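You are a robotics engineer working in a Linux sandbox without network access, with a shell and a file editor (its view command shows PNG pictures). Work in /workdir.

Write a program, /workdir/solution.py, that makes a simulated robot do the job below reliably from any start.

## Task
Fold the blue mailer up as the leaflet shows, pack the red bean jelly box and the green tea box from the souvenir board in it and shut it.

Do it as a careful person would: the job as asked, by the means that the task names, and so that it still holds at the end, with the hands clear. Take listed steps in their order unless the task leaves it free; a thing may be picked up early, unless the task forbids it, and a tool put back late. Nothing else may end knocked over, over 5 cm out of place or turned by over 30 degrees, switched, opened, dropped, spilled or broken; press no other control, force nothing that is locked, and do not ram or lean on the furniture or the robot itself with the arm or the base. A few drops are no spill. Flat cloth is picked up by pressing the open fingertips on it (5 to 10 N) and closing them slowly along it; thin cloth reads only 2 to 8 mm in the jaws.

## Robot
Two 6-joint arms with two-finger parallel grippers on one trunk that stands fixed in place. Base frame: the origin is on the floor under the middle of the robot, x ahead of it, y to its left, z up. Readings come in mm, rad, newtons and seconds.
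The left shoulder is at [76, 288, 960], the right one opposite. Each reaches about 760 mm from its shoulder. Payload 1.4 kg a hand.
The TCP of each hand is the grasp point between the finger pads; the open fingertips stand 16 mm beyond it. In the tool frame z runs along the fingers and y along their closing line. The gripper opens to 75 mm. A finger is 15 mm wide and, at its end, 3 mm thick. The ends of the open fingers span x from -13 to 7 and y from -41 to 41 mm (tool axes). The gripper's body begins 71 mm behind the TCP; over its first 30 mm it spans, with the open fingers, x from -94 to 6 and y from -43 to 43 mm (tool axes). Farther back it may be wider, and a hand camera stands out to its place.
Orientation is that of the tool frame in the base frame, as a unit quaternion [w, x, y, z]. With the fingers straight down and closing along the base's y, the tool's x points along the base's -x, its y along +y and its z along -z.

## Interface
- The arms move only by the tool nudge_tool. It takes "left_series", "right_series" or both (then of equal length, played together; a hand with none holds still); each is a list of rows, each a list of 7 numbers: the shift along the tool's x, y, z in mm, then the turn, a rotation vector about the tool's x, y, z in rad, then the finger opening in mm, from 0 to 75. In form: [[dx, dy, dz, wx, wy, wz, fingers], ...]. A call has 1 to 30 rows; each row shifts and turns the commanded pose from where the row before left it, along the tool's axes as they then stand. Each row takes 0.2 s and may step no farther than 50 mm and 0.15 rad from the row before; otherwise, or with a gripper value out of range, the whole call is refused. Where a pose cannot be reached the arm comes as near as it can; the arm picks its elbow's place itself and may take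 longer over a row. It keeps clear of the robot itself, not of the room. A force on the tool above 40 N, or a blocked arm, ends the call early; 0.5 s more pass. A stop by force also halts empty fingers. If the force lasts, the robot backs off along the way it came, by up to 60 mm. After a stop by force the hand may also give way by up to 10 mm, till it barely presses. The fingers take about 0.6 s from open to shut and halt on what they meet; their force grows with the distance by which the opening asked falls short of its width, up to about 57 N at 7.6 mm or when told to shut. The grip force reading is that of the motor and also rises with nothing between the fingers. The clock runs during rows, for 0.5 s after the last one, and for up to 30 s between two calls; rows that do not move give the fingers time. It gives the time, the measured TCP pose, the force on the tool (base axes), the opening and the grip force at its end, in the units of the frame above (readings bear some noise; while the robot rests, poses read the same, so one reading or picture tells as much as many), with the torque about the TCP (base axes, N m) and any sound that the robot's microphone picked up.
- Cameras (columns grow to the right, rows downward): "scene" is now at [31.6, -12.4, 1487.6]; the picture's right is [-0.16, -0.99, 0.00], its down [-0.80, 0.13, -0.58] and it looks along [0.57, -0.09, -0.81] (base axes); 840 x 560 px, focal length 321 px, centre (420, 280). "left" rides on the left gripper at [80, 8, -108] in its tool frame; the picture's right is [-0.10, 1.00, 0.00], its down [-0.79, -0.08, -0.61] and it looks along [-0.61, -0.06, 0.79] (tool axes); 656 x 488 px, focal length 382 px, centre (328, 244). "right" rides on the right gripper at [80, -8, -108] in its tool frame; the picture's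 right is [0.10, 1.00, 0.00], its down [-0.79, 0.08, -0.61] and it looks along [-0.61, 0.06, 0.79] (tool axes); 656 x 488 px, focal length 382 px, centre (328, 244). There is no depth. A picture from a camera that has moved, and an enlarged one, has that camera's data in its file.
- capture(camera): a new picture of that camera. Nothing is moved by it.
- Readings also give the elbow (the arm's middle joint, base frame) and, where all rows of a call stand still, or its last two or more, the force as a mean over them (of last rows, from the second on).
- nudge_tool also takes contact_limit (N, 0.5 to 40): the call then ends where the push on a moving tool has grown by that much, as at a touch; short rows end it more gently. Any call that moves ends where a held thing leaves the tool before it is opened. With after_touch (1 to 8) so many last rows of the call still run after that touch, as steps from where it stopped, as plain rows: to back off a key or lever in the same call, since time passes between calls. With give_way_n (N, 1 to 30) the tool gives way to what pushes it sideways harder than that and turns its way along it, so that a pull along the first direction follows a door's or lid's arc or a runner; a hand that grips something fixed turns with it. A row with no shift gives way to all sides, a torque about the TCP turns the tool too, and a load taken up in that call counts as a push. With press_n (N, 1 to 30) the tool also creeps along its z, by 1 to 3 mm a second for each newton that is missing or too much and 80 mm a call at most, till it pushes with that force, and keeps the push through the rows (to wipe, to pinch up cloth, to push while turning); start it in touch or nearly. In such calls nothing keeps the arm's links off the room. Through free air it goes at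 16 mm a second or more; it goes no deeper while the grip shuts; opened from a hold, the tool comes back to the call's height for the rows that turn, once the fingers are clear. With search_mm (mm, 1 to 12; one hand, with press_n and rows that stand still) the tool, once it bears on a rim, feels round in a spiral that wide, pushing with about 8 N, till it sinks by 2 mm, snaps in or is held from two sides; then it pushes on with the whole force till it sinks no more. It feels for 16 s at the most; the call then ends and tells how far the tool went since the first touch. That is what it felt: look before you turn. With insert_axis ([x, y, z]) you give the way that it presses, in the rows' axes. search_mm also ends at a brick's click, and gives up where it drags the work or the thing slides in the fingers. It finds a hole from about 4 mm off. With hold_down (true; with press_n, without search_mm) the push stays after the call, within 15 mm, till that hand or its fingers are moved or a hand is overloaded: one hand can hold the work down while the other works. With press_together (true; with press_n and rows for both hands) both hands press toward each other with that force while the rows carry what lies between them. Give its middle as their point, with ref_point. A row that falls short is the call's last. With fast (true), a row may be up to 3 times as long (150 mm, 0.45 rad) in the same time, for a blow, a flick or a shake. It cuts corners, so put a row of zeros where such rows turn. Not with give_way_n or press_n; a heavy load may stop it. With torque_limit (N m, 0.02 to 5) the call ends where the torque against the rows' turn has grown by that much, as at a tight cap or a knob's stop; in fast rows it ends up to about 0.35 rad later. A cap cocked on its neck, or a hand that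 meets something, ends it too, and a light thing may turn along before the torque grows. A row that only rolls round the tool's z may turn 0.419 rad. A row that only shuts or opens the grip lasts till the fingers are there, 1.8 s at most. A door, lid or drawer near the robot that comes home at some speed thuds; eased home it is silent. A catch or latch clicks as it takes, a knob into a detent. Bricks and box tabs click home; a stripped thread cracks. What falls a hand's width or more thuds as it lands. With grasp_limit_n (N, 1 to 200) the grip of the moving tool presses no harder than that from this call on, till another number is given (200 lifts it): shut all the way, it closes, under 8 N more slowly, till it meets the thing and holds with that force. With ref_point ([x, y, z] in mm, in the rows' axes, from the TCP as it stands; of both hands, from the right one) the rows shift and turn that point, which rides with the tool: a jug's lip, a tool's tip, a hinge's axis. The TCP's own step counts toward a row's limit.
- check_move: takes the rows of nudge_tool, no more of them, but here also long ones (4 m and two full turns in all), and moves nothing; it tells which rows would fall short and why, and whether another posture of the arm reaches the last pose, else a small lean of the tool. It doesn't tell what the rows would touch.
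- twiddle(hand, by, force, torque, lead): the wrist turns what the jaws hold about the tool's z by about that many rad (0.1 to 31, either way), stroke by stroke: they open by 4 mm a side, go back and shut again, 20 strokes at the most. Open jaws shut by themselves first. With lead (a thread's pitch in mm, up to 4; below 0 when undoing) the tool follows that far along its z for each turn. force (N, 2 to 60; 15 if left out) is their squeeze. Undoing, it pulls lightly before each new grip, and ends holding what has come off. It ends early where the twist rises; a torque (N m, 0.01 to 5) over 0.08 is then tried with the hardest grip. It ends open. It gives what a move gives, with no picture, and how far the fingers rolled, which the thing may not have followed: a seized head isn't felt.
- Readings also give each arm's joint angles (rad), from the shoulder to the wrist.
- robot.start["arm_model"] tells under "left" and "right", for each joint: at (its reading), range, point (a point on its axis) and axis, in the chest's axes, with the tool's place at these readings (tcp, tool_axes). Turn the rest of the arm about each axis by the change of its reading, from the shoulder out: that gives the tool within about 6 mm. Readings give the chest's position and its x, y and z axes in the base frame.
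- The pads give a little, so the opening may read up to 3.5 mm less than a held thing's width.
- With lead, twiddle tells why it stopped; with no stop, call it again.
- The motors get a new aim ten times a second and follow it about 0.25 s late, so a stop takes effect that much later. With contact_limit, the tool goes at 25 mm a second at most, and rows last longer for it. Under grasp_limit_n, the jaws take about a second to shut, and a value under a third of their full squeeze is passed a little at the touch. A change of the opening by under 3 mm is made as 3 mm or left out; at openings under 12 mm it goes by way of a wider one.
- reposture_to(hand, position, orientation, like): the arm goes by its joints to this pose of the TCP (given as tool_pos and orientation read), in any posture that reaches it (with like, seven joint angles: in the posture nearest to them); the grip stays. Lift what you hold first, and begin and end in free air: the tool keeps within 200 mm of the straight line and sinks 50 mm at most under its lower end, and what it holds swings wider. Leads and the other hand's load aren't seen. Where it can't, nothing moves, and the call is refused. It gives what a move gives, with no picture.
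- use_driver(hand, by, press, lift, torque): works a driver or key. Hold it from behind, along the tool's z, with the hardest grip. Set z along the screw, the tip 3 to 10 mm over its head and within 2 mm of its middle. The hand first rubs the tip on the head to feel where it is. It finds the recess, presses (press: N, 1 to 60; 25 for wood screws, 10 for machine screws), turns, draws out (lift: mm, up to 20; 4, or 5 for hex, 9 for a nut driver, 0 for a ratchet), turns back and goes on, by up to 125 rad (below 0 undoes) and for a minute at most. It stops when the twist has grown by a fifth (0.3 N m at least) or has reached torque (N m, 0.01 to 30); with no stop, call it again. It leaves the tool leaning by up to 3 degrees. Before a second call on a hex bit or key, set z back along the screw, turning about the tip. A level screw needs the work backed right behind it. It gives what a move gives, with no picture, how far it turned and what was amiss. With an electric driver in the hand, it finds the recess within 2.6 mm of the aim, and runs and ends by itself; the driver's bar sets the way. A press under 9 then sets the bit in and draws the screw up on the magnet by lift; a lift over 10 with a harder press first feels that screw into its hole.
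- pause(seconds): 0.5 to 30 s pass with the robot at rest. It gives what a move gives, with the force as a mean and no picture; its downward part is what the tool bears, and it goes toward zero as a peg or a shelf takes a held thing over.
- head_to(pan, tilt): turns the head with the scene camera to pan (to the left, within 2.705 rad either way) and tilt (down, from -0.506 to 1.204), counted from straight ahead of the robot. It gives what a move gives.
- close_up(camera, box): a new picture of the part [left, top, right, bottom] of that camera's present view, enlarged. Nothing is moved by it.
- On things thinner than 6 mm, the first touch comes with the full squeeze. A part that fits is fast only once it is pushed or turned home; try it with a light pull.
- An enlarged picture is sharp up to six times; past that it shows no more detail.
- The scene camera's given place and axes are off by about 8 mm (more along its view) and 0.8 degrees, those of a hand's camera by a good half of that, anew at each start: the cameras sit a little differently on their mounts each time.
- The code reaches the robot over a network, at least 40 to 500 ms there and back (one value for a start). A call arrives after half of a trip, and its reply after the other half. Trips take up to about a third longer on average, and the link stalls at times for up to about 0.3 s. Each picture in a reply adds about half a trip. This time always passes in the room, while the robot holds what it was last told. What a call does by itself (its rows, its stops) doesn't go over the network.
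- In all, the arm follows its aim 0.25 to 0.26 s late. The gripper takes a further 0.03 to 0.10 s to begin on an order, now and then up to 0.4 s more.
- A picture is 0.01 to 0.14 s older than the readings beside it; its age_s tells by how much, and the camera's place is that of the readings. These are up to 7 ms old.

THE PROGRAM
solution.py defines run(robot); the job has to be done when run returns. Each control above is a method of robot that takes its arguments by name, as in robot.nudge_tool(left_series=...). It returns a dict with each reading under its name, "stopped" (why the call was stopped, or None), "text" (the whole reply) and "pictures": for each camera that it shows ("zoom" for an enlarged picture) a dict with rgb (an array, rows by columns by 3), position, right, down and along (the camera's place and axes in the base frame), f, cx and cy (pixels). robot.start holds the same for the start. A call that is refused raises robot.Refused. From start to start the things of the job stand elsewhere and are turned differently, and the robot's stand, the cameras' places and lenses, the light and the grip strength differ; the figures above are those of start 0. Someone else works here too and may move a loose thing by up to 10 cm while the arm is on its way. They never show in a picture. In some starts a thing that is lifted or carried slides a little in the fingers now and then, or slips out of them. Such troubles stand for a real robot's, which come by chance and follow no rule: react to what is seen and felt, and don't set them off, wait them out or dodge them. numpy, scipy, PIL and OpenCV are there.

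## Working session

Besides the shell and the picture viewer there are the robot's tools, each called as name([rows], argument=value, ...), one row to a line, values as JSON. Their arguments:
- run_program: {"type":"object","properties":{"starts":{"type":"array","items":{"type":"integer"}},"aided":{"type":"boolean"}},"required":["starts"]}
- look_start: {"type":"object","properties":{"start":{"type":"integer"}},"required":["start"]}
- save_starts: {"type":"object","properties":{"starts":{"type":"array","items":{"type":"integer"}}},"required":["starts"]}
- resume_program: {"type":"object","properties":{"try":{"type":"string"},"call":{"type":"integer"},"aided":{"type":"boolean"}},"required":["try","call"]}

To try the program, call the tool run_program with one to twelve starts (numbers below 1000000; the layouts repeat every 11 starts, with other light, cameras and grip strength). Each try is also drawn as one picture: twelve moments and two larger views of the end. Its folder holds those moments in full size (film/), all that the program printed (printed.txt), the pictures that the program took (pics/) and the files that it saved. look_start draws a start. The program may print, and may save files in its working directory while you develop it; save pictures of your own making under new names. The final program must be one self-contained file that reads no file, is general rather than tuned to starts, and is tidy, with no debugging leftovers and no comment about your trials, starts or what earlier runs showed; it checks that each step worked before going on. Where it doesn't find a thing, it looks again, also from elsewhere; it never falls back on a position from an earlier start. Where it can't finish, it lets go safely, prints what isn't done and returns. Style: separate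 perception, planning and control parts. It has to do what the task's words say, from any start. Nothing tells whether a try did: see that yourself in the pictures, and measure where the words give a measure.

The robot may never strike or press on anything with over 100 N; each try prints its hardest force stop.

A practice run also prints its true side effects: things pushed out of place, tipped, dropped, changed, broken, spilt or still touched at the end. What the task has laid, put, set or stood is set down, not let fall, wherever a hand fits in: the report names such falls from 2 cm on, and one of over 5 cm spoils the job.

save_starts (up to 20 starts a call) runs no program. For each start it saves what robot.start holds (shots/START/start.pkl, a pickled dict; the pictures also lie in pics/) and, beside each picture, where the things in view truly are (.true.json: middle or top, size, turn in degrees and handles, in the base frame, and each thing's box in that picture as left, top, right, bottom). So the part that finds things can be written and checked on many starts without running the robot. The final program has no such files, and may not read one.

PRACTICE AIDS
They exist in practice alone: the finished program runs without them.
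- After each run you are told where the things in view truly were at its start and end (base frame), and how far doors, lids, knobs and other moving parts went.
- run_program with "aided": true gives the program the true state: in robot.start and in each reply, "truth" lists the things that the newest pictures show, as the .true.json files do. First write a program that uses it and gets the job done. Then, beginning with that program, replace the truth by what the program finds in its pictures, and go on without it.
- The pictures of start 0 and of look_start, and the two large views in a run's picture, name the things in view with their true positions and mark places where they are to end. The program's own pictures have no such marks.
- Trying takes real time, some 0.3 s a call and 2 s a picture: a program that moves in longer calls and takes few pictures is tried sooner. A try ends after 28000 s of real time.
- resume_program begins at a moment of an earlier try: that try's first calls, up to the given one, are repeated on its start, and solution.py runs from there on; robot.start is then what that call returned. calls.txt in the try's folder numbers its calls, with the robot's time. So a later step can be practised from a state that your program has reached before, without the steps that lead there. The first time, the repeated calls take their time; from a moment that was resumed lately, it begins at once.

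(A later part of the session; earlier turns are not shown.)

```bash
cd /workdir && ls && ls src dev | head -150 && wc -l src/*.py && diff <(cat src/[1-8]*.py) dev/sol_103.py | head -80
```

```text
__pycache__
dev
pics
runs
shots
solution.py
src
start0
tmp
dev:
aid.py
aid_088.py
cal.py
cal1.py
cal2.py
cal3.py
cal_0.pkl
cal_1.pkl
cal_10.pkl
calx.py
ck.py
cmp.py
data.py
dbg.py
draw.py
e1.py
e10.py
e11.py
e12.py
e13.py
e14.py
e15.py
e16.py
e17.py
e18.py
e19.py
e2.py
e20.py
e21.py
e22.py
e23.py
e24.py
e25.py
e26.py
e27.py
e28.py
e29.py
e3.py
e30.py
e31.py
e32.py
e33.py
e34.py
e35.py
e4.py
e40.py
e41.py
e42.py
e43.py
e44.py
e45.py
e46.py
e47.py
e48.py
e49.py
e5.py
e50.py
e51.py
e52.py
e53.py
e54.py
e55.py
e6.py
e7.py
e8.py
e9.py
fail.py
fr1.py
gds.py
geo.py
job_ctx5.py
job_ctx7a.py
job_ctx7b.py
job_ctx7c.py
job_ctx8a.py
job_ctx9a.py
job_ctx9b.py
kp.py
last.sh
lg.py
lib0.py
lift_pinch.py
lint.py
lk.py
mk.sh
mock.py
mockall.sh
mon.sh
mont.py
ob.py
ob2.py
off.py
ops.py
sag.py
sag2.py
show.py
sl.sh
sol_088.py
sol_090.py
sol_097.py
sol_103.py
src_ctx10a
src_ctx11a
src_ctx12a
src_ctx13a
src_ctx14a
src_ctx15a
src_ctx16a
src_ctx17a
src_ctx17b
src_ctx18a
sub.py
tail.py
tip1.py
tk.py
top.py
trk.py
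util.py
verify.py
why.py

src:
10_geometry.py
20_mailer.py
30_arm.py
40_vision.py
42_scene.py
43_goods.py
44_tracker.py
46_eyes.py
50_room.py
55_planner.py
60_body.py
62_hands.py
66_skills.py
80_job.py
   107 src/10_geometry.py
   159 src/20_mailer.py
   165 src/30_arm.py
   149 src/40_vision.py
    59 src/42_scene.py
    67 src/43_goods.py
   199 src/44_tracker.py
   126 src/46_eyes.py
   356 src/50_room.py
   374 src/55_planner.py
   202 src/60_body.py
    51 src/62_hands.py
   342 src/66_skills.py
   232 src/80_job.py
  2588 total
1723,1724c1723
<             first = min(tuck, tool - lid)
<             stops = ways.astride(m, 38, tuck, first)
---
>             stops = ways.astride(m, 38, tuck, tuck)
1726c1725
<                       for a, b in [*np.linspace((lid, first), (tool - 103, 103), 4), (tool - 56, 56)]]
---
>                       for a, b in [*np.linspace((lid, tuck), (tool - 103, 103), 4), (tool - 56, 56)]]
2522,2524c2521,2522
<         bend = Step("bend the tuck flap", ASLANT, plan.bend_routes, self.bend_tuck)
<         if a["tuck"] < 62 - 2 * self.tries[bend.what]:                  # the fingertip would slide up it
<             return bend
---
>         if a["tuck"] < 52:
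>             return Step("bend the tuck flap", ASLANT, plan.bend_routes, self.bend_tuck)
```

```bash
cd /workdir && grep -n "def \|^class " src/*.py | sed 's/src\///' | awk -F: '{printf "%s:%s:%s\n",$1,$2,$3}' | cut -c1-150
```

```text
10_geometry.py:29:class Trouble(Exception)
10_geometry.py:33:def unit(v)
10_geometry.py:38:def cross(a, b)
10_geometry.py:42:def from_rotvec(v)
10_geometry.py:46:def to_rotvec(R)
10_geometry.py:50:def turn(axis, degrees)
10_geometry.py:54:def turns(axis, degrees)
10_geometry.py:58:def axes_from(z, x=None, y=None)
10_geometry.py:67:class Frame
10_geometry.py:70:    def __init__(self, p=(0, 0, 0), R=np.eye(3))
10_geometry.py:73:    def __call__(self, points)
10_geometry.py:76:    def __matmul__(self, other)
10_geometry.py:79:    def local(self, points)
10_geometry.py:82:    def inverse(self)
10_geometry.py:85:    def shifted(self, by)
10_geometry.py:88:    def turned(self, R, about)
10_geometry.py:91:    def towards(self, other, share)
10_geometry.py:95:def placed(point, R, at)
10_geometry.py:100:def stacked(frames)
10_geometry.py:104:def thinned(points, step)
20_mailer.py:19:def _cut()
20_mailer.py:20:    def mirrored(points)
20_mailer.py:55:def inside(outline, points)
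20_mailer.py:64:def _edge_samples(step=5.0)
20_mailer.py:81:def _surface_samples(step=14.0)
20_mailer.py:94:def rest_angle(top)
20_mailer.py:99:def strength(name)
20_mailer.py:104:class Mailer
20_mailer.py:107:    def __init__(self, frame, angles=None)
20_mailer.py:116:    def bent(self, angles)
20_mailer.py:119:    def loaded(self, name, point, force)
20_mailer.py:128:    def moved(self, frame)
20_mailer.py:131:    def handles(self)
20_mailer.py:135:    def holds(self, point)
20_mailer.py:138:    def outlines(self)
20_mailer.py:141:    def screens(self, eye, point)
20_mailer.py:146:    def card(self, without=())
20_mailer.py:150:    def crease(self, name)
20_mailer.py:155:    def around(self, name, along, radius, angle, under=0.0)
30_arm.py:4:class Arm
30_arm.py:28:    def __init__(self, hand)
30_arm.py:35:    def set_errors(self, errors)
30_arm.py:39:    def joints(self, reply)
30_arm.py:43:    def chain(self, q)
30_arm.py:48:        def way(angle)
30_arm.py:63:    def read_pose(self, q)
30_arm.py:66:    def postures(self, p, R)
30_arm.py:82:        def upright(ahead, up)
30_arm.py:93:    def weight_torques(self, q)
30_arm.py:103:    def push_torques(self, q, force, at)
30_arm.py:108:    def give(self, q, heading)
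30_arm.py:112:    def true_pose(self, q, give=0)
30_arm.py:115:    def true_camera(self, q, give, mount)
30_arm.py:119:    def solve(self, pose)
30_arm.py:124:    def led_pose(self, pose, force, at)
30_arm.py:141:def hand_hulls(opening)
30_arm.py:150:def hand_distance(points, opening)
30_arm.py:152:    def outside(*excess)
40_vision.py:4:class Picture
40_vision.py:7:    def __init__(self, shot)
40_vision.py:15:    def project(self, points, camera=None)
40_vision.py:19:    def holds(self, uv)
40_vision.py:23:    def shows(self, uv)
40_vision.py:26:    def mask(self, hulls)
40_vision.py:33:    def hide(self, hulls, grow)
40_vision.py:37:def sample(image, uv)
40_vision.py:45:def blueness(rgb)
40_vision.py:49:def find_edges(picture, uv, normals, reach, level)
40_vision.py:67:def nudged(camera, x)
40_vision.py:72:def nudge_between(a, b)
40_vision.py:76:def register_blank(picture, camera, reaches, spread)
40_vision.py:102:        def misfit(x)
40_vision.py:117:def gauss_newton(misfit, x, rounds)
40_vision.py:129:def calibrate(arms, sightings, guess)
40_vision.py:135:    def apply(u)
40_vision.py:140:    def misfit(u)
42_scene.py:1:class TopView
42_scene.py:6:    def __init__(self, picture, height)
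42_scene.py:12:    def covered(self, outlines)
42_scene.py:19:def grown(mask, by)
42_scene.py:25:def spot_mailer(picture, mailer, yaws)
42_scene.py:43:def map_table(picture, blank)
43_goods.py:9:class Good(namedtuple("Good", "name frame size"))
43_goods.py:12:    def corners(self, margin=0)
43_goods.py:15:    def skin(self)
43_goods.py:19:def tinted(picture, name, region)
43_goods.py:24:def patches(picture, name, region)
43_goods.py:37:def fit_good(picture, name, hull, foot)
43_goods.py:43:        def shaped(x)
43_goods.py:46:        def misfit(x)
43_goods.py:58:def good_in(picture, name, table, mailer)
44_tracker.py:1:def _cut_map()
44_tracker.py:19:def held(angles)
44_tracker.py:33:def plausible(frame, angles)
44_tracker.py:43:def loose(mailer)
44_tracker.py:48:def reshaped(mailer, change, names=())
44_tracker.py:54:class MailerFit
44_tracker.py:59:    def __init__(self, picture, likely)
44_tracker.py:71:    def _first_hits(self, eyes, axes, uv)
44_tracker.py:82:    def borders(self, mailer, edges)
44_tracker.py:109:    def evidence(self, borders, offsets)
44_tracker.py:116:    def score(self, mailer)
44_tracker.py:135:    def placed(self, mailer, low)
44_tracker.py:154:    def creased(self, mailer)
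44_tracker.py:166:    def refined(self, mailer)
44_tracker.py:182:            def misfit(change)
44_tracker.py:192:    def best(self)
44_tracker.py:193:        def score(fit)
46_eyes.py:5:class Eyes
46_eyes.py:8:    def __init__(self, body)
46_eyes.py:14:    def _scene(self, shot)
46_eyes.py:23:    def scene_picture(self)
46_eyes.py:27:    def look_round(self)
46_eyes.py:36:    def close_up(self, points, margin)
46_eyes.py:45:    def view_of_blank(self, blank)
46_eyes.py:52:    def find_blank(self)
46_eyes.py:62:    def view_of_mailer(self, likely, frame)
46_eyes.py:69:    def find_mailer(self, meant, before)
46_eyes.py:83:    def view_of_good(self, name, spot, reach, table, mailer)
46_eyes.py:90:    def find_good(self, name, likely, table, mailer)
46_eyes.py:99:    def is_screened(self, good, mailer)
46_eyes.py:103:    def align(self, camera)
46_eyes.py:108:    def hand_picture(self, hand)
46_eyes.py:118:    def is_under_hand(self, hand, good)
50_room.py:20:def _all_axes()
50_room.py:34:def hand_field(opening)
50_room.py:41:def hand_skin(opening)
50_room.py:46:def swept(stops)
50_room.py:51:def balls(centres, radius)
50_room.py:55:def arm_solid(arm, aims)
50_room.py:65:def hand_gaps(p, R, opening, points)
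50_room.py:75:class Room
50_room.py:80:    def __init__(self, table, outline=((0, -900), (900, -900), (900, 900), (0, 900)))
50_room.py:84:    def top(self)
50_room.py:87:    def support(self, points)
50_room.py:91:    def clearances(self, mailer, frames)
50_room.py:98:    def slide_way(self, mailer, goal)
50_room.py:118:    def strain(self, arm, p, R, opening, card, solid, berth=0.0, leeway=7)
50_room.py:130:        def charge(shortfall, most)
50_room.py:136:        def wanted(back)
50_room.py:139:        def table(p, R, links)
50_room.py:146:        def own_arm(p, R, links)
50_room.py:149:        def links_near(points, radius)
50_room.py:154:        def near(points)
50_room.py:157:        def hand_card(p, R, links)
50_room.py:161:        def pierced(p, R, links)
50_room.py:171:        def hand_solid(p, R, links)
50_room.py:182:    def route(self, arm, stops, solid=NOTHING)
50_room.py:208:    def brush(starts, ends, stop)
50_room.py:219:    def held_route(self, arm, stops, cost, solid=NOTHING)
50_room.py:236:    def press(self, arm, point, force, card, solid)
50_room.py:250:    def standoff(self, arm, pose, opening, card, solid)
50_room.py:262:    def carry_way(self, arm, start, end, card, solid, load)
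50_room.py:279:    def way(self, arm, start, end, opening, card, solid)
50_room.py:285:        def length(a, b)
50_room.py:288:        def free_share(a, b, berth)
50_room.py:326:def viewpoint(arm, room, mailer, solid, spot)
50_room.py:336:def survey_poses(arm, room, mailer, solid, count=10)
55_planner.py:18:def cheapest(routes)
55_planner.py:22:class Straddles
55_planner.py:25:    def __init__(self, name, places, leans)
55_planner.py:32:    def stop(self, mailer, radius, angle, tool, grip, push=NO_PUSH, inner=0.0, under=0.0)
55_planner.py:41:    def astride(self, mailer, radius, angle, tool)
55_planner.py:48:def poke(mailer, name, along, angle, radius, under=5.0, force=0.0)
55_planner.py:56:class Planner
55_planner.py:59:    def __init__(self, room, arms, tries)
55_planner.py:64:    def held_routes(self, stops, cost)
55_planner.py:67:    def free_routes(self, stops)
55_planner.py:70:    def with_holder(self, m, route, stops, spots, force=15)
55_planner.py:80:    def poke_routes(self, m, stops, spots)
55_planner.py:83:    def with_rim_held(self, m, stops, cost, side)
55_planner.py:87:    def with_front_held(self, m, route, stops, places=(-65, -45, -25, 25, 45, 65), force=12)
55_planner.py:104:    def awkwardness(self, m, frames, spare)
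55_planner.py:110:    def better_way(self, m, step, cost)
55_planner.py:126:    def slide_routes(self, m, name, frames)
55_planner.py:139:    def slide_route(self, m, way)
55_planner.py:149:    def next_handle(self, m)
55_planner.py:151:        def cost(name)
55_planner.py:160:    def prise_routes(self, m, name)
55_planner.py:171:    def lift_routes(self, m)
55_planner.py:188:    def front_routes(self, m)
55_planner.py:201:    def back_routes(self, m, bend)
55_planner.py:212:    def true_routes(self, m, name, firmly)
55_planner.py:223:    def sweep_routes(self, m, name, to, rest)
55_planner.py:234:    def raise_routes(self, m, side)
55_planner.py:240:    def roll_routes(self, m, side)
55_planner.py:246:        def stop(wall, strip, flap, radius, tool, grip, force=0, under=2)
55_planner.py:269:    def berth(self, m, good, loose, packed)
55_planner.py:272:            def cost(x)
55_planner.py:282:    def pack_routes(self, m, good, berth)
55_planner.py:291:        def stop(foot, R, height, grip)
55_planner.py:301:        def with_carry(arm)
55_planner.py:313:    def open_routes(self, m)
55_planner.py:324:    def wing_routes(self, m, name, to, rest)
55_planner.py:332:    def bend_routes(self, m)
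55_planner.py:351:    def tuck_routes(self, m)
55_planner.py:352:        def stop(lid, tuck, slack, force=0, under=2, radius=35)
55_planner.py:369:    def shut_routes(self, m)
60_body.py:4:class Drive
60_body.py:7:    def __init__(self, arm, reply)
60_body.py:12:    def anchor(self, reply)
60_body.py:20:    def pose(self)
60_body.py:23:    def lead(self, q, grip, push, at)
60_body.py:30:    def rows_needed(self, command)
60_body.py:34:    def rows_to(self, command, count)
60_body.py:41:class Body
60_body.py:44:    def __init__(self, robot)
60_body.py:52:    def note(self, reply)
60_body.py:59:    def joints(self, hand)
60_body.py:62:    def give(self, hand)
60_body.py:66:    def pose(self, hand)
60_body.py:69:    def opening(self, hand)
60_body.py:72:    def nearest_hands(self, point)
60_body.py:75:    def _solve(self, hand, pose)
60_body.py:81:    def _track(self, aims, step, by_joints)
60_body.py:107:    def _play(self, track, **options)
60_body.py:143:    def anchor(self, hand)
60_body.py:152:    def check_command(self, hand)
60_body.py:158:    def move(self, aims, step=25, wait=0, by_joints=False, **options)
60_body.py:163:    def press(self, hand, push, most=33)
60_body.py:171:    def pause(self, seconds)
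60_body.py:174:    def miss(self, hand)
60_body.py:178:    def settle(self, hand, within=1.5, rounds=4, most=14)
60_body.py:191:    def follow(self, hand, aims, step=10, within=3)
60_body.py:197:    def relax(self, hand)
62_hands.py:3:class Hands
62_hands.py:6:    def __init__(self, body, room)
62_hands.py:9:    def solid(self, hand)
62_hands.py:14:    def travel(self, hand, pose, grip, mailer)
62_hands.py:22:    def carry(self, hand, pose, load, mailer)
62_hands.py:31:    def standoff(self, hand, pose, grip, mailer)
62_hands.py:34:    def reach(self, hand, aim, mailer, exactly=False)
62_hands.py:43:    def leave(self, hand, mailer)
62_hands.py:47:    def park(self, hand, mailer)
66_skills.py:1:class Skills
66_skills.py:4:    def __init__(self, eyes, hands, mailer)
66_skills.py:14:    def take(self, hand, aims)
66_skills.py:25:    def hold_for(self, route)
66_skills.py:40:    def hold_on(self)
66_skills.py:47:    def begin(self, route)
66_skills.py:54:    def leave(self, hand, angles)
66_skills.py:58:    def end(self, hand, angles)
66_skills.py:67:    def back_out(self, hand, aims)
66_skills.py:73:    def let_go(self, hands=HANDS)
66_skills.py:85:    def clear(self)
66_skills.py:97:    def slide(self, route, end)
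66_skills.py:111:    def prise(self, route, name)
66_skills.py:127:    def lift_lid(self, route)
66_skills.py:139:    def overbend(self, hand, name, bend, way, under)
66_skills.py:151:    def fold_front(self, route)
66_skills.py:162:    def fold_back(self, route, bend)
66_skills.py:172:    def true_up(self, route, name, firmly)
66_skills.py:184:    def sweep(self, route, name, _, rest)
66_skills.py:195:    def raise_side(self, route, side)
66_skills.py:209:    def squeeze(self, hand, astride, low)
66_skills.py:222:    def roll_side(self, route, side)
66_skills.py:245:    def pick(self, hand, aims, good)
66_skills.py:257:    def check_held(self, hand, good)
66_skills.py:261:    def set_down(self, hand, pose)
66_skills.py:267:    def pack(self, route, good, _)
66_skills.py:296:    def open_lid(self, route)
66_skills.py:306:    def bend_tuck(self, route)
66_skills.py:321:    def tuck_in(self, route)
66_skills.py:330:    def shut(self, route)
80_job.py:9:def survey(eyes, hands, mailer)
80_job.py:29:def get_ready(eyes, hands)
80_job.py:49:class Job(Skills)
80_job.py:52:    def __init__(self, eyes, hands, mailer)
80_job.py:61:    def look(self)
80_job.py:69:    def look_for_goods(self)
80_job.py:84:    def look_from_hands(self, name, likely)
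80_job.py:99:    def flap_step(self, name=None)
80_job.py:104:    def upright_step(self, wall)
80_job.py:108:    def wall_step(self)
80_job.py:131:    def side_step(self, sides)
80_job.py:147:    def pack_step(self)
80_job.py:157:    def lid_step(self)
80_job.py:171:    def next_step(self)
80_job.py:177:    def attempt(self, step)
80_job.py:195:    def work(self)
80_job.py:209:    def undone(self)
80_job.py:214:def run(robot)
```

```bash
cd /workdir && sed -n 260,325p src/55_planner.py && sed -n 240,296p src/66_skills.py
```

```text
        stops += [stop(90, 90, 90, radius, 90, 30, under=10) for radius in (56, -20)]
        routes = self.held_routes(stops, ways.cost / 4 + np.abs(ways.along) / 25)
        if m.angles["outer" + SUFFIX[-side]] > 80:
            spots = [(-side * x, y, 0) for x in (30, 55, RIM) for y in (-25, 0)]
            return [self.with_holder(m, route, stops, spots, 12) for route in routes]
        return [self.with_front_held(m, route, stops) for route in routes]

    # The boxes.

    def berth(self, m, good, loose, packed):
        """Where in the mailer a box is to lie: beside the other one, or on it if that leaves no room."""
        if not packed:
            def cost(x):
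                return sum(min(50, cheapest(self.pack_routes(m, box, (x if box is good else -x, 4, CARD))).cost)
                           for box in loose if box)

            return min(BERTH, -BERTH, key=cost), 4, CARD
        (other,) = packed
        side = -np.sign(other[:, 0].mean())
        x = max(BERTH, (side * other[:, 0]).max() + good.size[1] / 2 + 10)
        return (side * x, 4, CARD) if x + good.size[1] / 2 < 70 else (other[:, 0].mean(), 4, other[:, 2].max())

    def pack_routes(self, m, good, berth):
        holds = product((-12, 0, 12), range(-48, 49, 6), range(-20, 21, 10), (-8, 0, 8), SIDES, SIDES)
        along, lean, skew, tilt, flip, end = np.array(list(holds)).T
        axes = turns(X, tilt) @ turns(Z, skew) @ turns(Y, lean + 180) @ turns(Z, 90 + 90 * flip)
        corner = TIP - np.outer(np.sign(axes[:, 2, 0].round(3)), X) * FINGER_EDGE - np.outer(np.abs(tilt) / 3, -Z)
        there = m.frame.R @ turns(Z, 90 * end)
        width = good.size[1]
        wide, lift = (width + 14, 90) if m.holds(good.frame.p) else (75, 60)

        def stop(foot, R, height, grip):
            return Stop(foot + along[:, None] * R[..., 0] + Z * (5 + height), R @ axes, m.card(), grip, NO_PUSH, corner)

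        stops = [stop(good.frame.p, good.frame.R, height, grip) for height, grip in ((45, wide), (0, wide), (lift, width))]
        stops += [stop(m.frame(berth - Y * short), there, height, width + wider)
                  for short, height, wider in ((45, 92, 0), (5, 88, 0), (3, 30, 0), (0, 0, 0), (0, 0, 9), (0, 80, 9))]
        cost = (lean / 30) ** 2 + np.abs(along) / 10 + (skew / 10) ** 2 + np.abs(tilt) / 4
        bare = Room(self.room.table)
        bare.slack = self.room.slack

        def with_carry(arm):
            route = bare.held_route(arm, stops, cost)
            if not math.isfinite(route.cost):
                return route
            taken, lifted, gate = (aim.pose for aim in route.aims[1:4])
            carry, _ = self.room.carry_way(arm, lifted, gate, m.card(), NOTHING, taken.local(good.skin()))
            return route._replace(cost=route.cost + carry / 15)

        return [with_carry(arm) for arm in self.arms.values()]

    # The lid.

    def open_routes(self, m):
        lid, tuck, routes = m.angles["lid"], m.angles["tuck"], []
        for side, tool in product(SIDES, (55, 35)):
            ways = Straddles("tuck", (side * 10, side * 30), range(-45, 46, 15))
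            first = min(tuck, tool - lid)
            stops = ways.astride(m, 38, tuck, first)
            stops += [ways.stop(m.bent({"lid": a}), 38, b, b, 0) for a, b in np.linspace((lid, first), (-12, 15), 5)]
            stops += ways.astride(m.bent({"lid": 0}), 38, max(tuck, 5), 10)[::-1]
            routes += self.with_rim_held(m, stops, ways.cost / 4 + (55 - tool) / 8, side)
        return routes

    def wing_routes(self, m, name, to, rest):
        now, r = m.angles[name], LENGTH[name] - 10
        rest = 90 if side in self.latched else SET * 90
        self.end(hand, {part + SUFFIX[side]: rest for part in ("outer", "top", "inner")} | {"front": UPRIGHT})

    # The boxes.

    def pick(self, hand, aims, good):
        body = self.body
        self.hands.reach(hand, aims[0], self.mailer)
        body.settle(hand)
        trusted = self.mailer.holds(good.frame.p) or np.linalg.norm(good.frame.p - self.doubted) < 5
        if not trusted and not self.eyes.is_under_hand(hand, good):
            self.doubted = good.frame.p
            raise Trouble("the box is not where it was seen")
        body.follow(hand, aims[1:2], within=2)
        body.move({hand: [Aim(grip=min(aims[1].grip, max(good.size[1:]) + 14))]})
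        body.move({hand: [Aim(grip=0)]}, wait=9, grasp_limit_n=6)

    def check_held(self, hand, good):
        if not 12 < self.body.opening(hand) < max(good.size[1:]) + 10:
            raise Trouble("the box is not in the fingers as it should be")

    def set_down(self, hand, pose):
        body = self.body
        body.move({hand: [Aim(pose), Aim(push=-Z * 3)]}, step=6)
        release = Aim(pose, min(75, body.opening(hand) + 10), NO_PUSH)
        body.move({hand: [release, Aim(), Aim(), Aim(pose.shifted(Z * 80))]}, step=10, grasp_limit_n=200)

    def pack(self, route, good, _):
        """Takes a box gently by its sides and sets it down in the mailer, or back where it was if it can't get there."""
        m, body = self.mailer, self.body
        _, hand, aims, _ = route
        self.pick(hand, aims, good)
        off = Frame(aims[1].pose.local(body.pose(hand).p) * (X + Z))
        taken, lifted, gate, over, low, berth = (aim.pose @ off for aim in aims[1:7])
        load = taken.local(good.skin())
        try:
            self.check_held(hand, good)
            body.move({hand: [Aim(lifted)]}, step=12, wait=2)
            self.check_held(hand, good)
            self.hands.carry(hand, gate, load, m)
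            for pose in (over, low):
                self.check_held(hand, good)
                body.follow(hand, [Aim(pose)], within=2)
            self.check_held(hand, good)
        except Trouble:
            if body.opening(hand) > 12:
                body.relax(hand)
                body.move({hand: [Aim(body.pose(hand).shifted(Z * (gate.p[2] - body.pose(hand).p[2])))]}, step=12)
                self.hands.carry(hand, lifted, load, m)
                self.set_down(hand, taken)
            raise
        self.set_down(hand, berth)
        self.hands.leave(hand, m)

    # The lid.

    def open_lid(self, route):
```

```bash
cd /workdir && cat src/80_job.py && cat src/43_goods.py && sed -n 78,126p src/46_eyes.py
```

```text
# ---------------------------------------------------------------------------
# The job: look, and do the first thing that is not yet as the leaflet shows
# ---------------------------------------------------------------------------
TRIES = 7

Step = namedtuple("Step", "what station routes skill arguments", defaults=((),))


def survey(eyes, hands, mailer):
    """Calibrates both arms on the flat blank; returns the blank as the arms find it."""
    body, guess, sightings = eyes.body, mailer.frame, []
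    for hand in body.nearest_hands(guess.p):
        for pose in survey_poses(body.arms[hand], hands.room, mailer, hands.solid(hand)):
            if body.arms[hand].solve(pose)[1] < 0.07:
                continue
            hands.travel(hand, pose, 75, mailer)
            picture = eyes.hand_picture(hand)
            camera, information, share = register_blank(picture, mailer.frame.inverse() @ picture.camera,
                                                        (50, 40, 30, 20, 12, 8, 5, 3, 3), np.array([8.0, 15]))
            if share > 0.5:
                sightings.append(Sighting(hand, body.joints(hand), body.give(hand), picture.mount, camera, information))
                mailer = Mailer(calibrate(body.arms, sightings, guess))
        if sum(sighting.hand == hand for sighting in sightings) < 4:
            raise Trouble(f"the {hand} hand's camera did not find the mailer")
        hands.park(hand, mailer)
    return mailer


def get_ready(eyes, hands):
    """Finds the blank, calibrates the arms and the scene camera on it, and maps the table."""
    for hand in HANDS:
        hands.park(hand, Mailer(Frame()))
    seen = eyes.find_blank()
    before = eyes.view_of_blank(seen)
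    hands.room = Room(seen.frame.p[2])
    hands.room.things = balls(map_table(eyes.whole, seen)[1] + Z * 25, 20)
    blank = survey(eyes, hands, seen)
    after = eyes.view_of_blank(seen)
    card = seen.frame.local(seen.card().points)
    if not before or not after or np.abs(before.local(card) - after.local(card)).max() > 4:
        raise Trouble("the flat mailer did not lie still")
    eyes.align(blank.frame @ before.towards(after, 0.5))
    outline, rims = map_table(eyes.scene_picture(), blank)
    hands.room = Room(blank.frame.p[2], outline)
    hands.room.things = balls(rims + Z * 8, 0)
    return Job(eyes, hands, blank)


class Job(Skills):
    """Chooses each step from how the mailer and the boxes are seen to stand, so that a step that failed is done again."""

    def __init__(self, eyes, hands, mailer):
        super().__init__(eyes, hands, mailer)
        self.room, self.seen = hands.room, mailer
        self.loose = dict.fromkeys(GOODS)   # each box that is not packed, as last seen
        self.packed = {}                    # each packed box's corners in the mailer's frame
        self.back_set = 0.0                 # the back wall's best angle so far; it won't stay at a greater one
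        self.tries, self.slides, self.dead_ends = Counter(), Counter(), Counter()
        self.plan = Planner(self.room, self.body.arms, self.tries)

    def look(self):
        self.clear()
        self.mailer = self.seen = self.eyes.find_mailer(self.mailer, self.seen)
        self.back_set = max(self.back_set, self.mailer.angles["back"])
        self.latched = {side for side in self.latched if self.mailer.angles["outer" + SUFFIX[side]] > ROLLED}
        if len(self.latched) == 2:
            self.look_for_goods()

    def look_for_goods(self):
        m = self.mailer
        for name, last in list(self.loose.items()):
            if last and self.eyes.is_screened(last, m) and not self.tries[PACK + name]:
                continue
            likely = [m.frame.p, last.frame.p] if last else []
            good = self.eyes.find_good(name, likely, self.room.top(), m) or self.look_from_hands(name, likely)
            self.loose[name] = good
            if good and m.holds(good.frame.p):
                corners = m.frame.local(good.corners())
                leaves_room = corners[:, 1].min() > -47 and np.abs(corners[:, 0]).max() < 78        # for the lid's flaps
                if leaves_room or self.tries[PACK + name] > 3:
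                    self.packed[name] = corners
                    del self.loose[name]

    def look_from_hands(self, name, likely):
        """Looks for a box with the hands' cameras, which also see into the mailer and behind it."""
        m = self.mailer
        behind = m.frame.p + unit(m.frame.p * (X + Y)) * 150
        for spot in likely[::-1] + [behind, m.frame.p - Y * 300, m.frame.p + Y * 300]:
            for hand in self.body.nearest_hands(spot):
                with suppress(Trouble):
                    pose = viewpoint(self.body.arms[hand], self.room, m, self.hands.solid(hand), spot)
                    self.hands.travel(hand, pose, 75, m)
                    good = good_in(self.eyes.hand_picture(hand), name, self.room.top(), m)
                    self.clear()
                    if good:
                        return good
                    break

    def flap_step(self, name=None):
        """Raises a flap, or whichever is best for sliding the mailer by it."""
        station, name = FACING if name else None, name or self.plan.next_handle(self.mailer)
        return Step(RAISE + name, station, self.plan.prise_routes, self.prise, (name,))

    def upright_step(self, wall):
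        springs_back = wall == "front" or bool(self.back_set < 90)
        return Step(f"set the {wall} wall upright", BROADSIDE, self.plan.true_routes, self.true_up, (wall, springs_back))

    def wall_step(self):
        a, plan = self.mailer.angles, self.plan
        if not self.mailer.handles():
            return self.flap_step()
        if a["front"] <= RAISED:
            return self.flap_step("front")
        if a["tuck"] <= RAISED and a["back"] < 8:
            return self.flap_step("tuck")
        if a["back"] < 40:
            return Step("lift the lid", FACING, plan.lift_routes, self.lift_lid)
        front = Step("fold up the front wall", FACING, plan.front_routes, self.fold_front)
        back = Step("fold up the back wall", FACING, plan.back_routes, self.fold_back, (OVERBEND,))
        if 71 < self.back_set < 86.5 and 0 < self.tries[back.what] < 3:     # its ears would stand too high
            return back._replace(arguments=(OVERBEND + 5 * self.tries[back.what],))
        for wall, least, fold in (("front", 64, front), ("back", 71, back)):
            ear = max(wall[0] + "earL", wall[0] + "earR", key=a.get)
            if a[wall] < least and a[ear] < 55:
                flatten = Step("flatten the ear " + ear, FACING, plan.sweep_routes, self.sweep, (ear, -5, 10))
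                return flatten if a[ear] > 20 + 5 * self.tries[flatten.what] else fold      # an ear would prop its wall up
            upright = self.upright_step(wall)
            if a[wall] < least - 4 - 8 * self.tries[upright.what]:
                return upright

    def side_step(self, sides):
        a, plan = self.mailer.angles, self.plan
        for name in (ear + SUFFIX[side] for ear in ("bear", "fear") for side in sides if a["outer" + SUFFIX[side]] < 30):
            if a[name] < 68:
                return Step("fold in the ear " + name, BROADSIDE, plan.sweep_routes, self.sweep, (name, 143, 87))
        side = min(sides, key=lambda side: (a["outer" + SUFFIX[side]] < 30, a["wing" + SUFFIX[side]] > 24))
        wing = "wing" + SUFFIX[side]
        if a[wing] > 24:                                                # it would be in the side wall's way
            return Step("bend back the lid's " + wing, BROADSIDE, plan.sweep_routes, self.sweep, (wing, -25, 12))
        if a["outer" + SUFFIX[side]] < 30:
            return Step("raise the side wall " + SUFFIX[side], BROADSIDE, plan.raise_routes, self.raise_side, (side,))
        roll = Step("roll the side wall " + SUFFIX[side], BROADSIDE, plan.roll_routes, self.roll_side, (side,))
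        upright = self.upright_step("back")
        leans = not 86 <= a["back"] <= 92.3 - 0.45 * min(a["lid"], 5)    # the side wall would catch on an ear or on the wing
        return upright if len(sides) == 2 and leans and self.tries[upright.what] < 2 * self.tries[roll.what] + 3 else roll

    def pack_step(self):
        a, plan = self.mailer.angles, self.plan
        if a["lid"] > 14 and a["tuck"] < 52 and (self.loose or min(a["wingL"], a["wingR"]) < 60):
            return Step("open the lid", ASLANT, plan.open_routes, self.open_lid)
        for good in filter(None, self.loose.values()):
            berth = plan.berth(self.mailer, good, self.loose.values(), self.packed.values())
            return Step(PACK + good.name, ASLANT, plan.pack_routes, self.pack, (good, berth))
        if self.loose:
            raise Trouble("could not find the " + " or the ".join(self.loose))

    def lid_step(self):
        m, a, plan = self.mailer, self.mailer.angles, self.plan
        _, y, z = m.frame.local(m.around("tuck", 0, LENGTH["tuck"], a["tuck"]))
        if y > -56 and z < 66:                                          # the tuck flap's edge is behind the front wall
            shut = Step("shut the lid", None, plan.shut_routes, self.shut)
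            return None if self.pressed_home and a["lid"] >= (87 if self.tries[shut.what] < 2 else 82) else shut
        for name in ("wingL", "wingR"):
            if a[name] < 86 and a["lid"] < 20:
                return Step("fold in the lid's " + name, ASLANT, plan.wing_routes, self.sweep, (name, 162, 98))
        bend = Step("bend the tuck flap", ASLANT, plan.bend_routes, self.bend_tuck)
        if a["tuck"] < 62 - 2 * self.tries[bend.what]:                  # the fingertip would slide up it
            return bend
        return Step("tuck the lid in", ASLANT, plan.tuck_routes, self.tuck_in)

    def next_step(self):
        sides = [side for side in (-1, 1) if side not in self.latched]
        if sides:
            return len(sides) == 2 and self.wall_step() or self.side_step(sides)
        return self.pack_step() or self.lid_step()

    def attempt(self, step):
        """Does a step, or first slides the mailer to where the arms can do it."""
        m, slides = self.mailer, self.slides[step.what]
        self.room.slack = 6 * self.dead_ends[step.what]
        route = cheapest(step.routes(m, *step.arguments))
        cost = route.cost + self.plan.awkwardness(m, [m.frame], 0)[0]
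        if step.station and cost > 8 + 2 * slides and slides < TRIES:
            way = self.plan.better_way(m, step, cost + 6 - 3 * slides)
            if way:
                self.slides[step.what] += 1
                route, end = self.plan.slide_route(m, way)
                return self.slide(route, end) if math.isfinite(route.cost) else self.attempt(self.flap_step())
        self.tries[step.what] += 1
        if not math.isfinite(route.cost):
            self.dead_ends[step.what] += 1
            raise Trouble("no way was found")
        step.skill(route, *step.arguments)

    def work(self):
        self.look_for_goods()
        self.look()
        while step := self.next_step():
            if self.tries[step.what] >= TRIES:
                raise Trouble("could not " + step.what)
            try:
                self.attempt(step)
            except Trouble as trouble:
                print(f"Trying to {step.what}: {trouble}")
                self.jams[step.what] += "force" in str(trouble)
                self.let_go()
            self.look()

    def undone(self):
        parts = ["the mailer is not folded up"] * (len(self.latched) < 2)
        return ", ".join(parts + [f"the {name} is not packed" for name in self.loose] + ["the lid is not shut"])


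def run(robot):
    body = Body(robot)
    eyes, hands = Eyes(body), Hands(body, Room(USUAL_TABLE + 60))
    job = Job(eyes, hands, Mailer(Frame()))
    try:
        for _ in range(3):
            try:
                job = get_ready(eyes, hands)
                break
            except Trouble as trouble:
                print(f"Trying to survey the flat mailer: {trouble}")
        else:
            raise Trouble("could not survey the flat mailer")
        job.work()
        print("The mailer is folded up, packed and shut.")
    except (Trouble, robot.Refused) as trouble:
        job.let_go()
        job.clear()
        print(f"Gave up ({trouble}): {job.undone()}.")
# Each box: about how large it is, and weights of red, green and blue that are all above 0 for its colour.
GOODS = {"red bean jelly box": ((85, 35, 21), [(1, -1.9, 0), (1, 0, -1.6)]),
         "green tea box": ((76, 42, 21), [(-1.05, 1, 0), (0, 1, -1.15)])}
BOARD = 6.0
CUBE = np.array(list(product((-0.5, 0.5), (-0.5, 0.5), (0, 1))))
COMPASS = turns(Z, np.arange(0, 360, 5))[:, :2, 0]


class Good(namedtuple("Good", "name frame size")):
    """A box as it lies; its frame is under its middle, with x along it."""

    def corners(self, margin=0):
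        return self.frame(CUBE * np.add(self.size, (2 * margin, 2 * margin, 0)))

    def skin(self):
        return self.frame(np.mgrid[-0.5:0.5:7j, -0.5:0.5:4j, 0:1:2j].reshape(3, -1).T * self.size)


def tinted(picture, name, region):
    """The pixels in a box's colour within the hull of some points."""
    return ((picture.rgb @ np.transpose(GOODS[name][1])).min(2) > 2) & (picture.hidden == 0) & (picture.mask([region]) > 0)


def patches(picture, name, region):
    """The patches in a box's colour that are not much too small for it: each one's hull and about where it lies."""
    mask = tinted(picture, name, region)
    labels = cv2.connectedComponents(grown(mask, 2).astype(np.uint8))[1] * mask
    sizes = np.bincount(labels[mask], minlength=1)
    for label in (label for label in np.argsort(-sizes)[:4] if sizes[label] > 5):
        hull = cv2.convexHull(np.argwhere(labels == label)[:, ::-1].astype(np.float32))[:, 0]
        ray = picture.camera.R @ [*(np.mean([hull.min(0), hull.max(0)], 0) - picture.centre) / picture.f, 1]
        depth = (region[:, 2].min() + 15 - picture.camera.p[2]) / ray[2]
        if sizes[label] * (depth / picture.f) ** 2 > 120:
            yield hull, picture.camera.p + ray * depth


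def fit_good(picture, name, hull, foot):
    """The box, flat or on its side, whose silhouette is most like a hull, and by how many millimetres they differ."""
    scale = picture.f / picture.camera.local(foot)[2]
    reach = (hull @ COMPASS.T).max(0) + 1.5
    fits = []
    for size, yaw in product(np.take(GOODS[name][0], [(0, 1, 2), (0, 2, 1)]), range(0, 180, 30)):
        def shaped(x):
            return Good(name, Frame(foot + (*x[:2], 0), turn(Z, yaw + x[2])), size + x[3:])

        def misfit(x):
            uv = picture.project(shaped(x).corners())
            beyond = ((uv @ COMPASS.T).max(0) - reach) / scale
            plain = np.where(picture.shows(uv), 0.3 + 0.7 * CUBE[:, 2], 0.02)          # its foot mirrors what it stands on
            beyond *= np.where(beyond > 0, plain[(uv @ COMPASS.T).argmax(0)], 1)
            return np.r_[beyond / (1 + beyond ** 2 / 4) ** 0.25 / 3, x[:3] / 100, x[3:] / size * 15]

        x = gauss_newton(misfit, np.zeros(6), 6)
        fits.append((shaped(x), np.linalg.norm(misfit(x)) / 3 + 0.3 * (size[2] > size.min())))
    return min(fits, key=lambda fit: fit[1])


def good_in(picture, name, table, mailer):
    """The box as a picture shows it on the table or in the mailer, or None."""
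    for hull, middle in patches(picture, name, table):
        picture.hide(mailer.screens(picture.camera.p, middle), 6)
        under = CARD if mailer.holds(middle) else BOARD
        good, misfit = fit_good(picture, name, hull, np.r_[middle[:2], table[0, 2] + under])
        if misfit < 2:
            return good


            mailer, share = max(views, key=lambda view: view[1])
            if share > 0.45:
                return mailer
        raise Trouble("the mailer was lost from sight")

    def view_of_good(self, name, spot, reach, table, mailer):
        """The box within reach of a spot, or None."""
        for _, near in patches(self.close_up(spot, reach), name, table):
            good = good_in(self.close_up(near, 70), name, table, mailer)
            if good:
                return good

    def find_good(self, name, likely, table, mailer):
        """Looks for a box at some likely spots, and then all over the table."""
        spots = np.array(list(product((400, 640), (-130, 130, -390, 390, -650, 650), table[:1, 2])))
        for whole in self.look_round():
            for spot, reach in [(spot, 110) for spot in likely] + [(spot, 170) for spot in spots]:
                good = whole.holds(whole.project(spot)) and self.view_of_good(name, spot, reach, table, mailer)
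                if good:
                    return good

    def is_screened(self, good, mailer):
        """Whether the mailer stands between the scene camera and a box."""
        return sample(self.whole.mask(mailer.outlines()), self.whole.project(good.corners())).mean() > 100

    def align(self, camera):
        """Takes note of where the scene camera truly is."""
        self.askew = self.askew @ self.whole.camera.inverse() @ camera
        self.whole.camera = camera

    def hand_picture(self, hand):
        body = self.body
        picture = Picture(body.note(body.robot.capture(camera=hand))["pictures"][hand])
        w, x, y, z = body.reply[hand + "_orientation"]
        read = Frame(body.reply[hand + "_tool_pos"], Rotation.from_quat([x, y, z, w]).as_matrix())
        picture.mount = read.inverse() @ picture.camera
        picture.camera = body.arms[hand].true_camera(body.joints(hand), body.give(hand), picture.mount)
        picture.hide([body.pose(hand)(hull) for hull in hand_hulls(body.opening(hand))[:9]], 10)
        return picture

    def is_under_hand(self, hand, good):
        """Whether the hand's camera shows a box where it was seen before."""
        picture = self.hand_picture(hand)
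        expected = (picture.mask([good.corners()]) > 0) & (picture.hidden == 0)
        near, around = (tinted(picture, good.name, good.corners(margin)) for margin in (11, 35))
        filled = cv2.contourArea(cv2.convexHull(np.argwhere(near))) if near.any() else 0
        return filled >= 0.5 * expected.sum() and (around & ~near).sum() <= 0.15 * near.sum()
```

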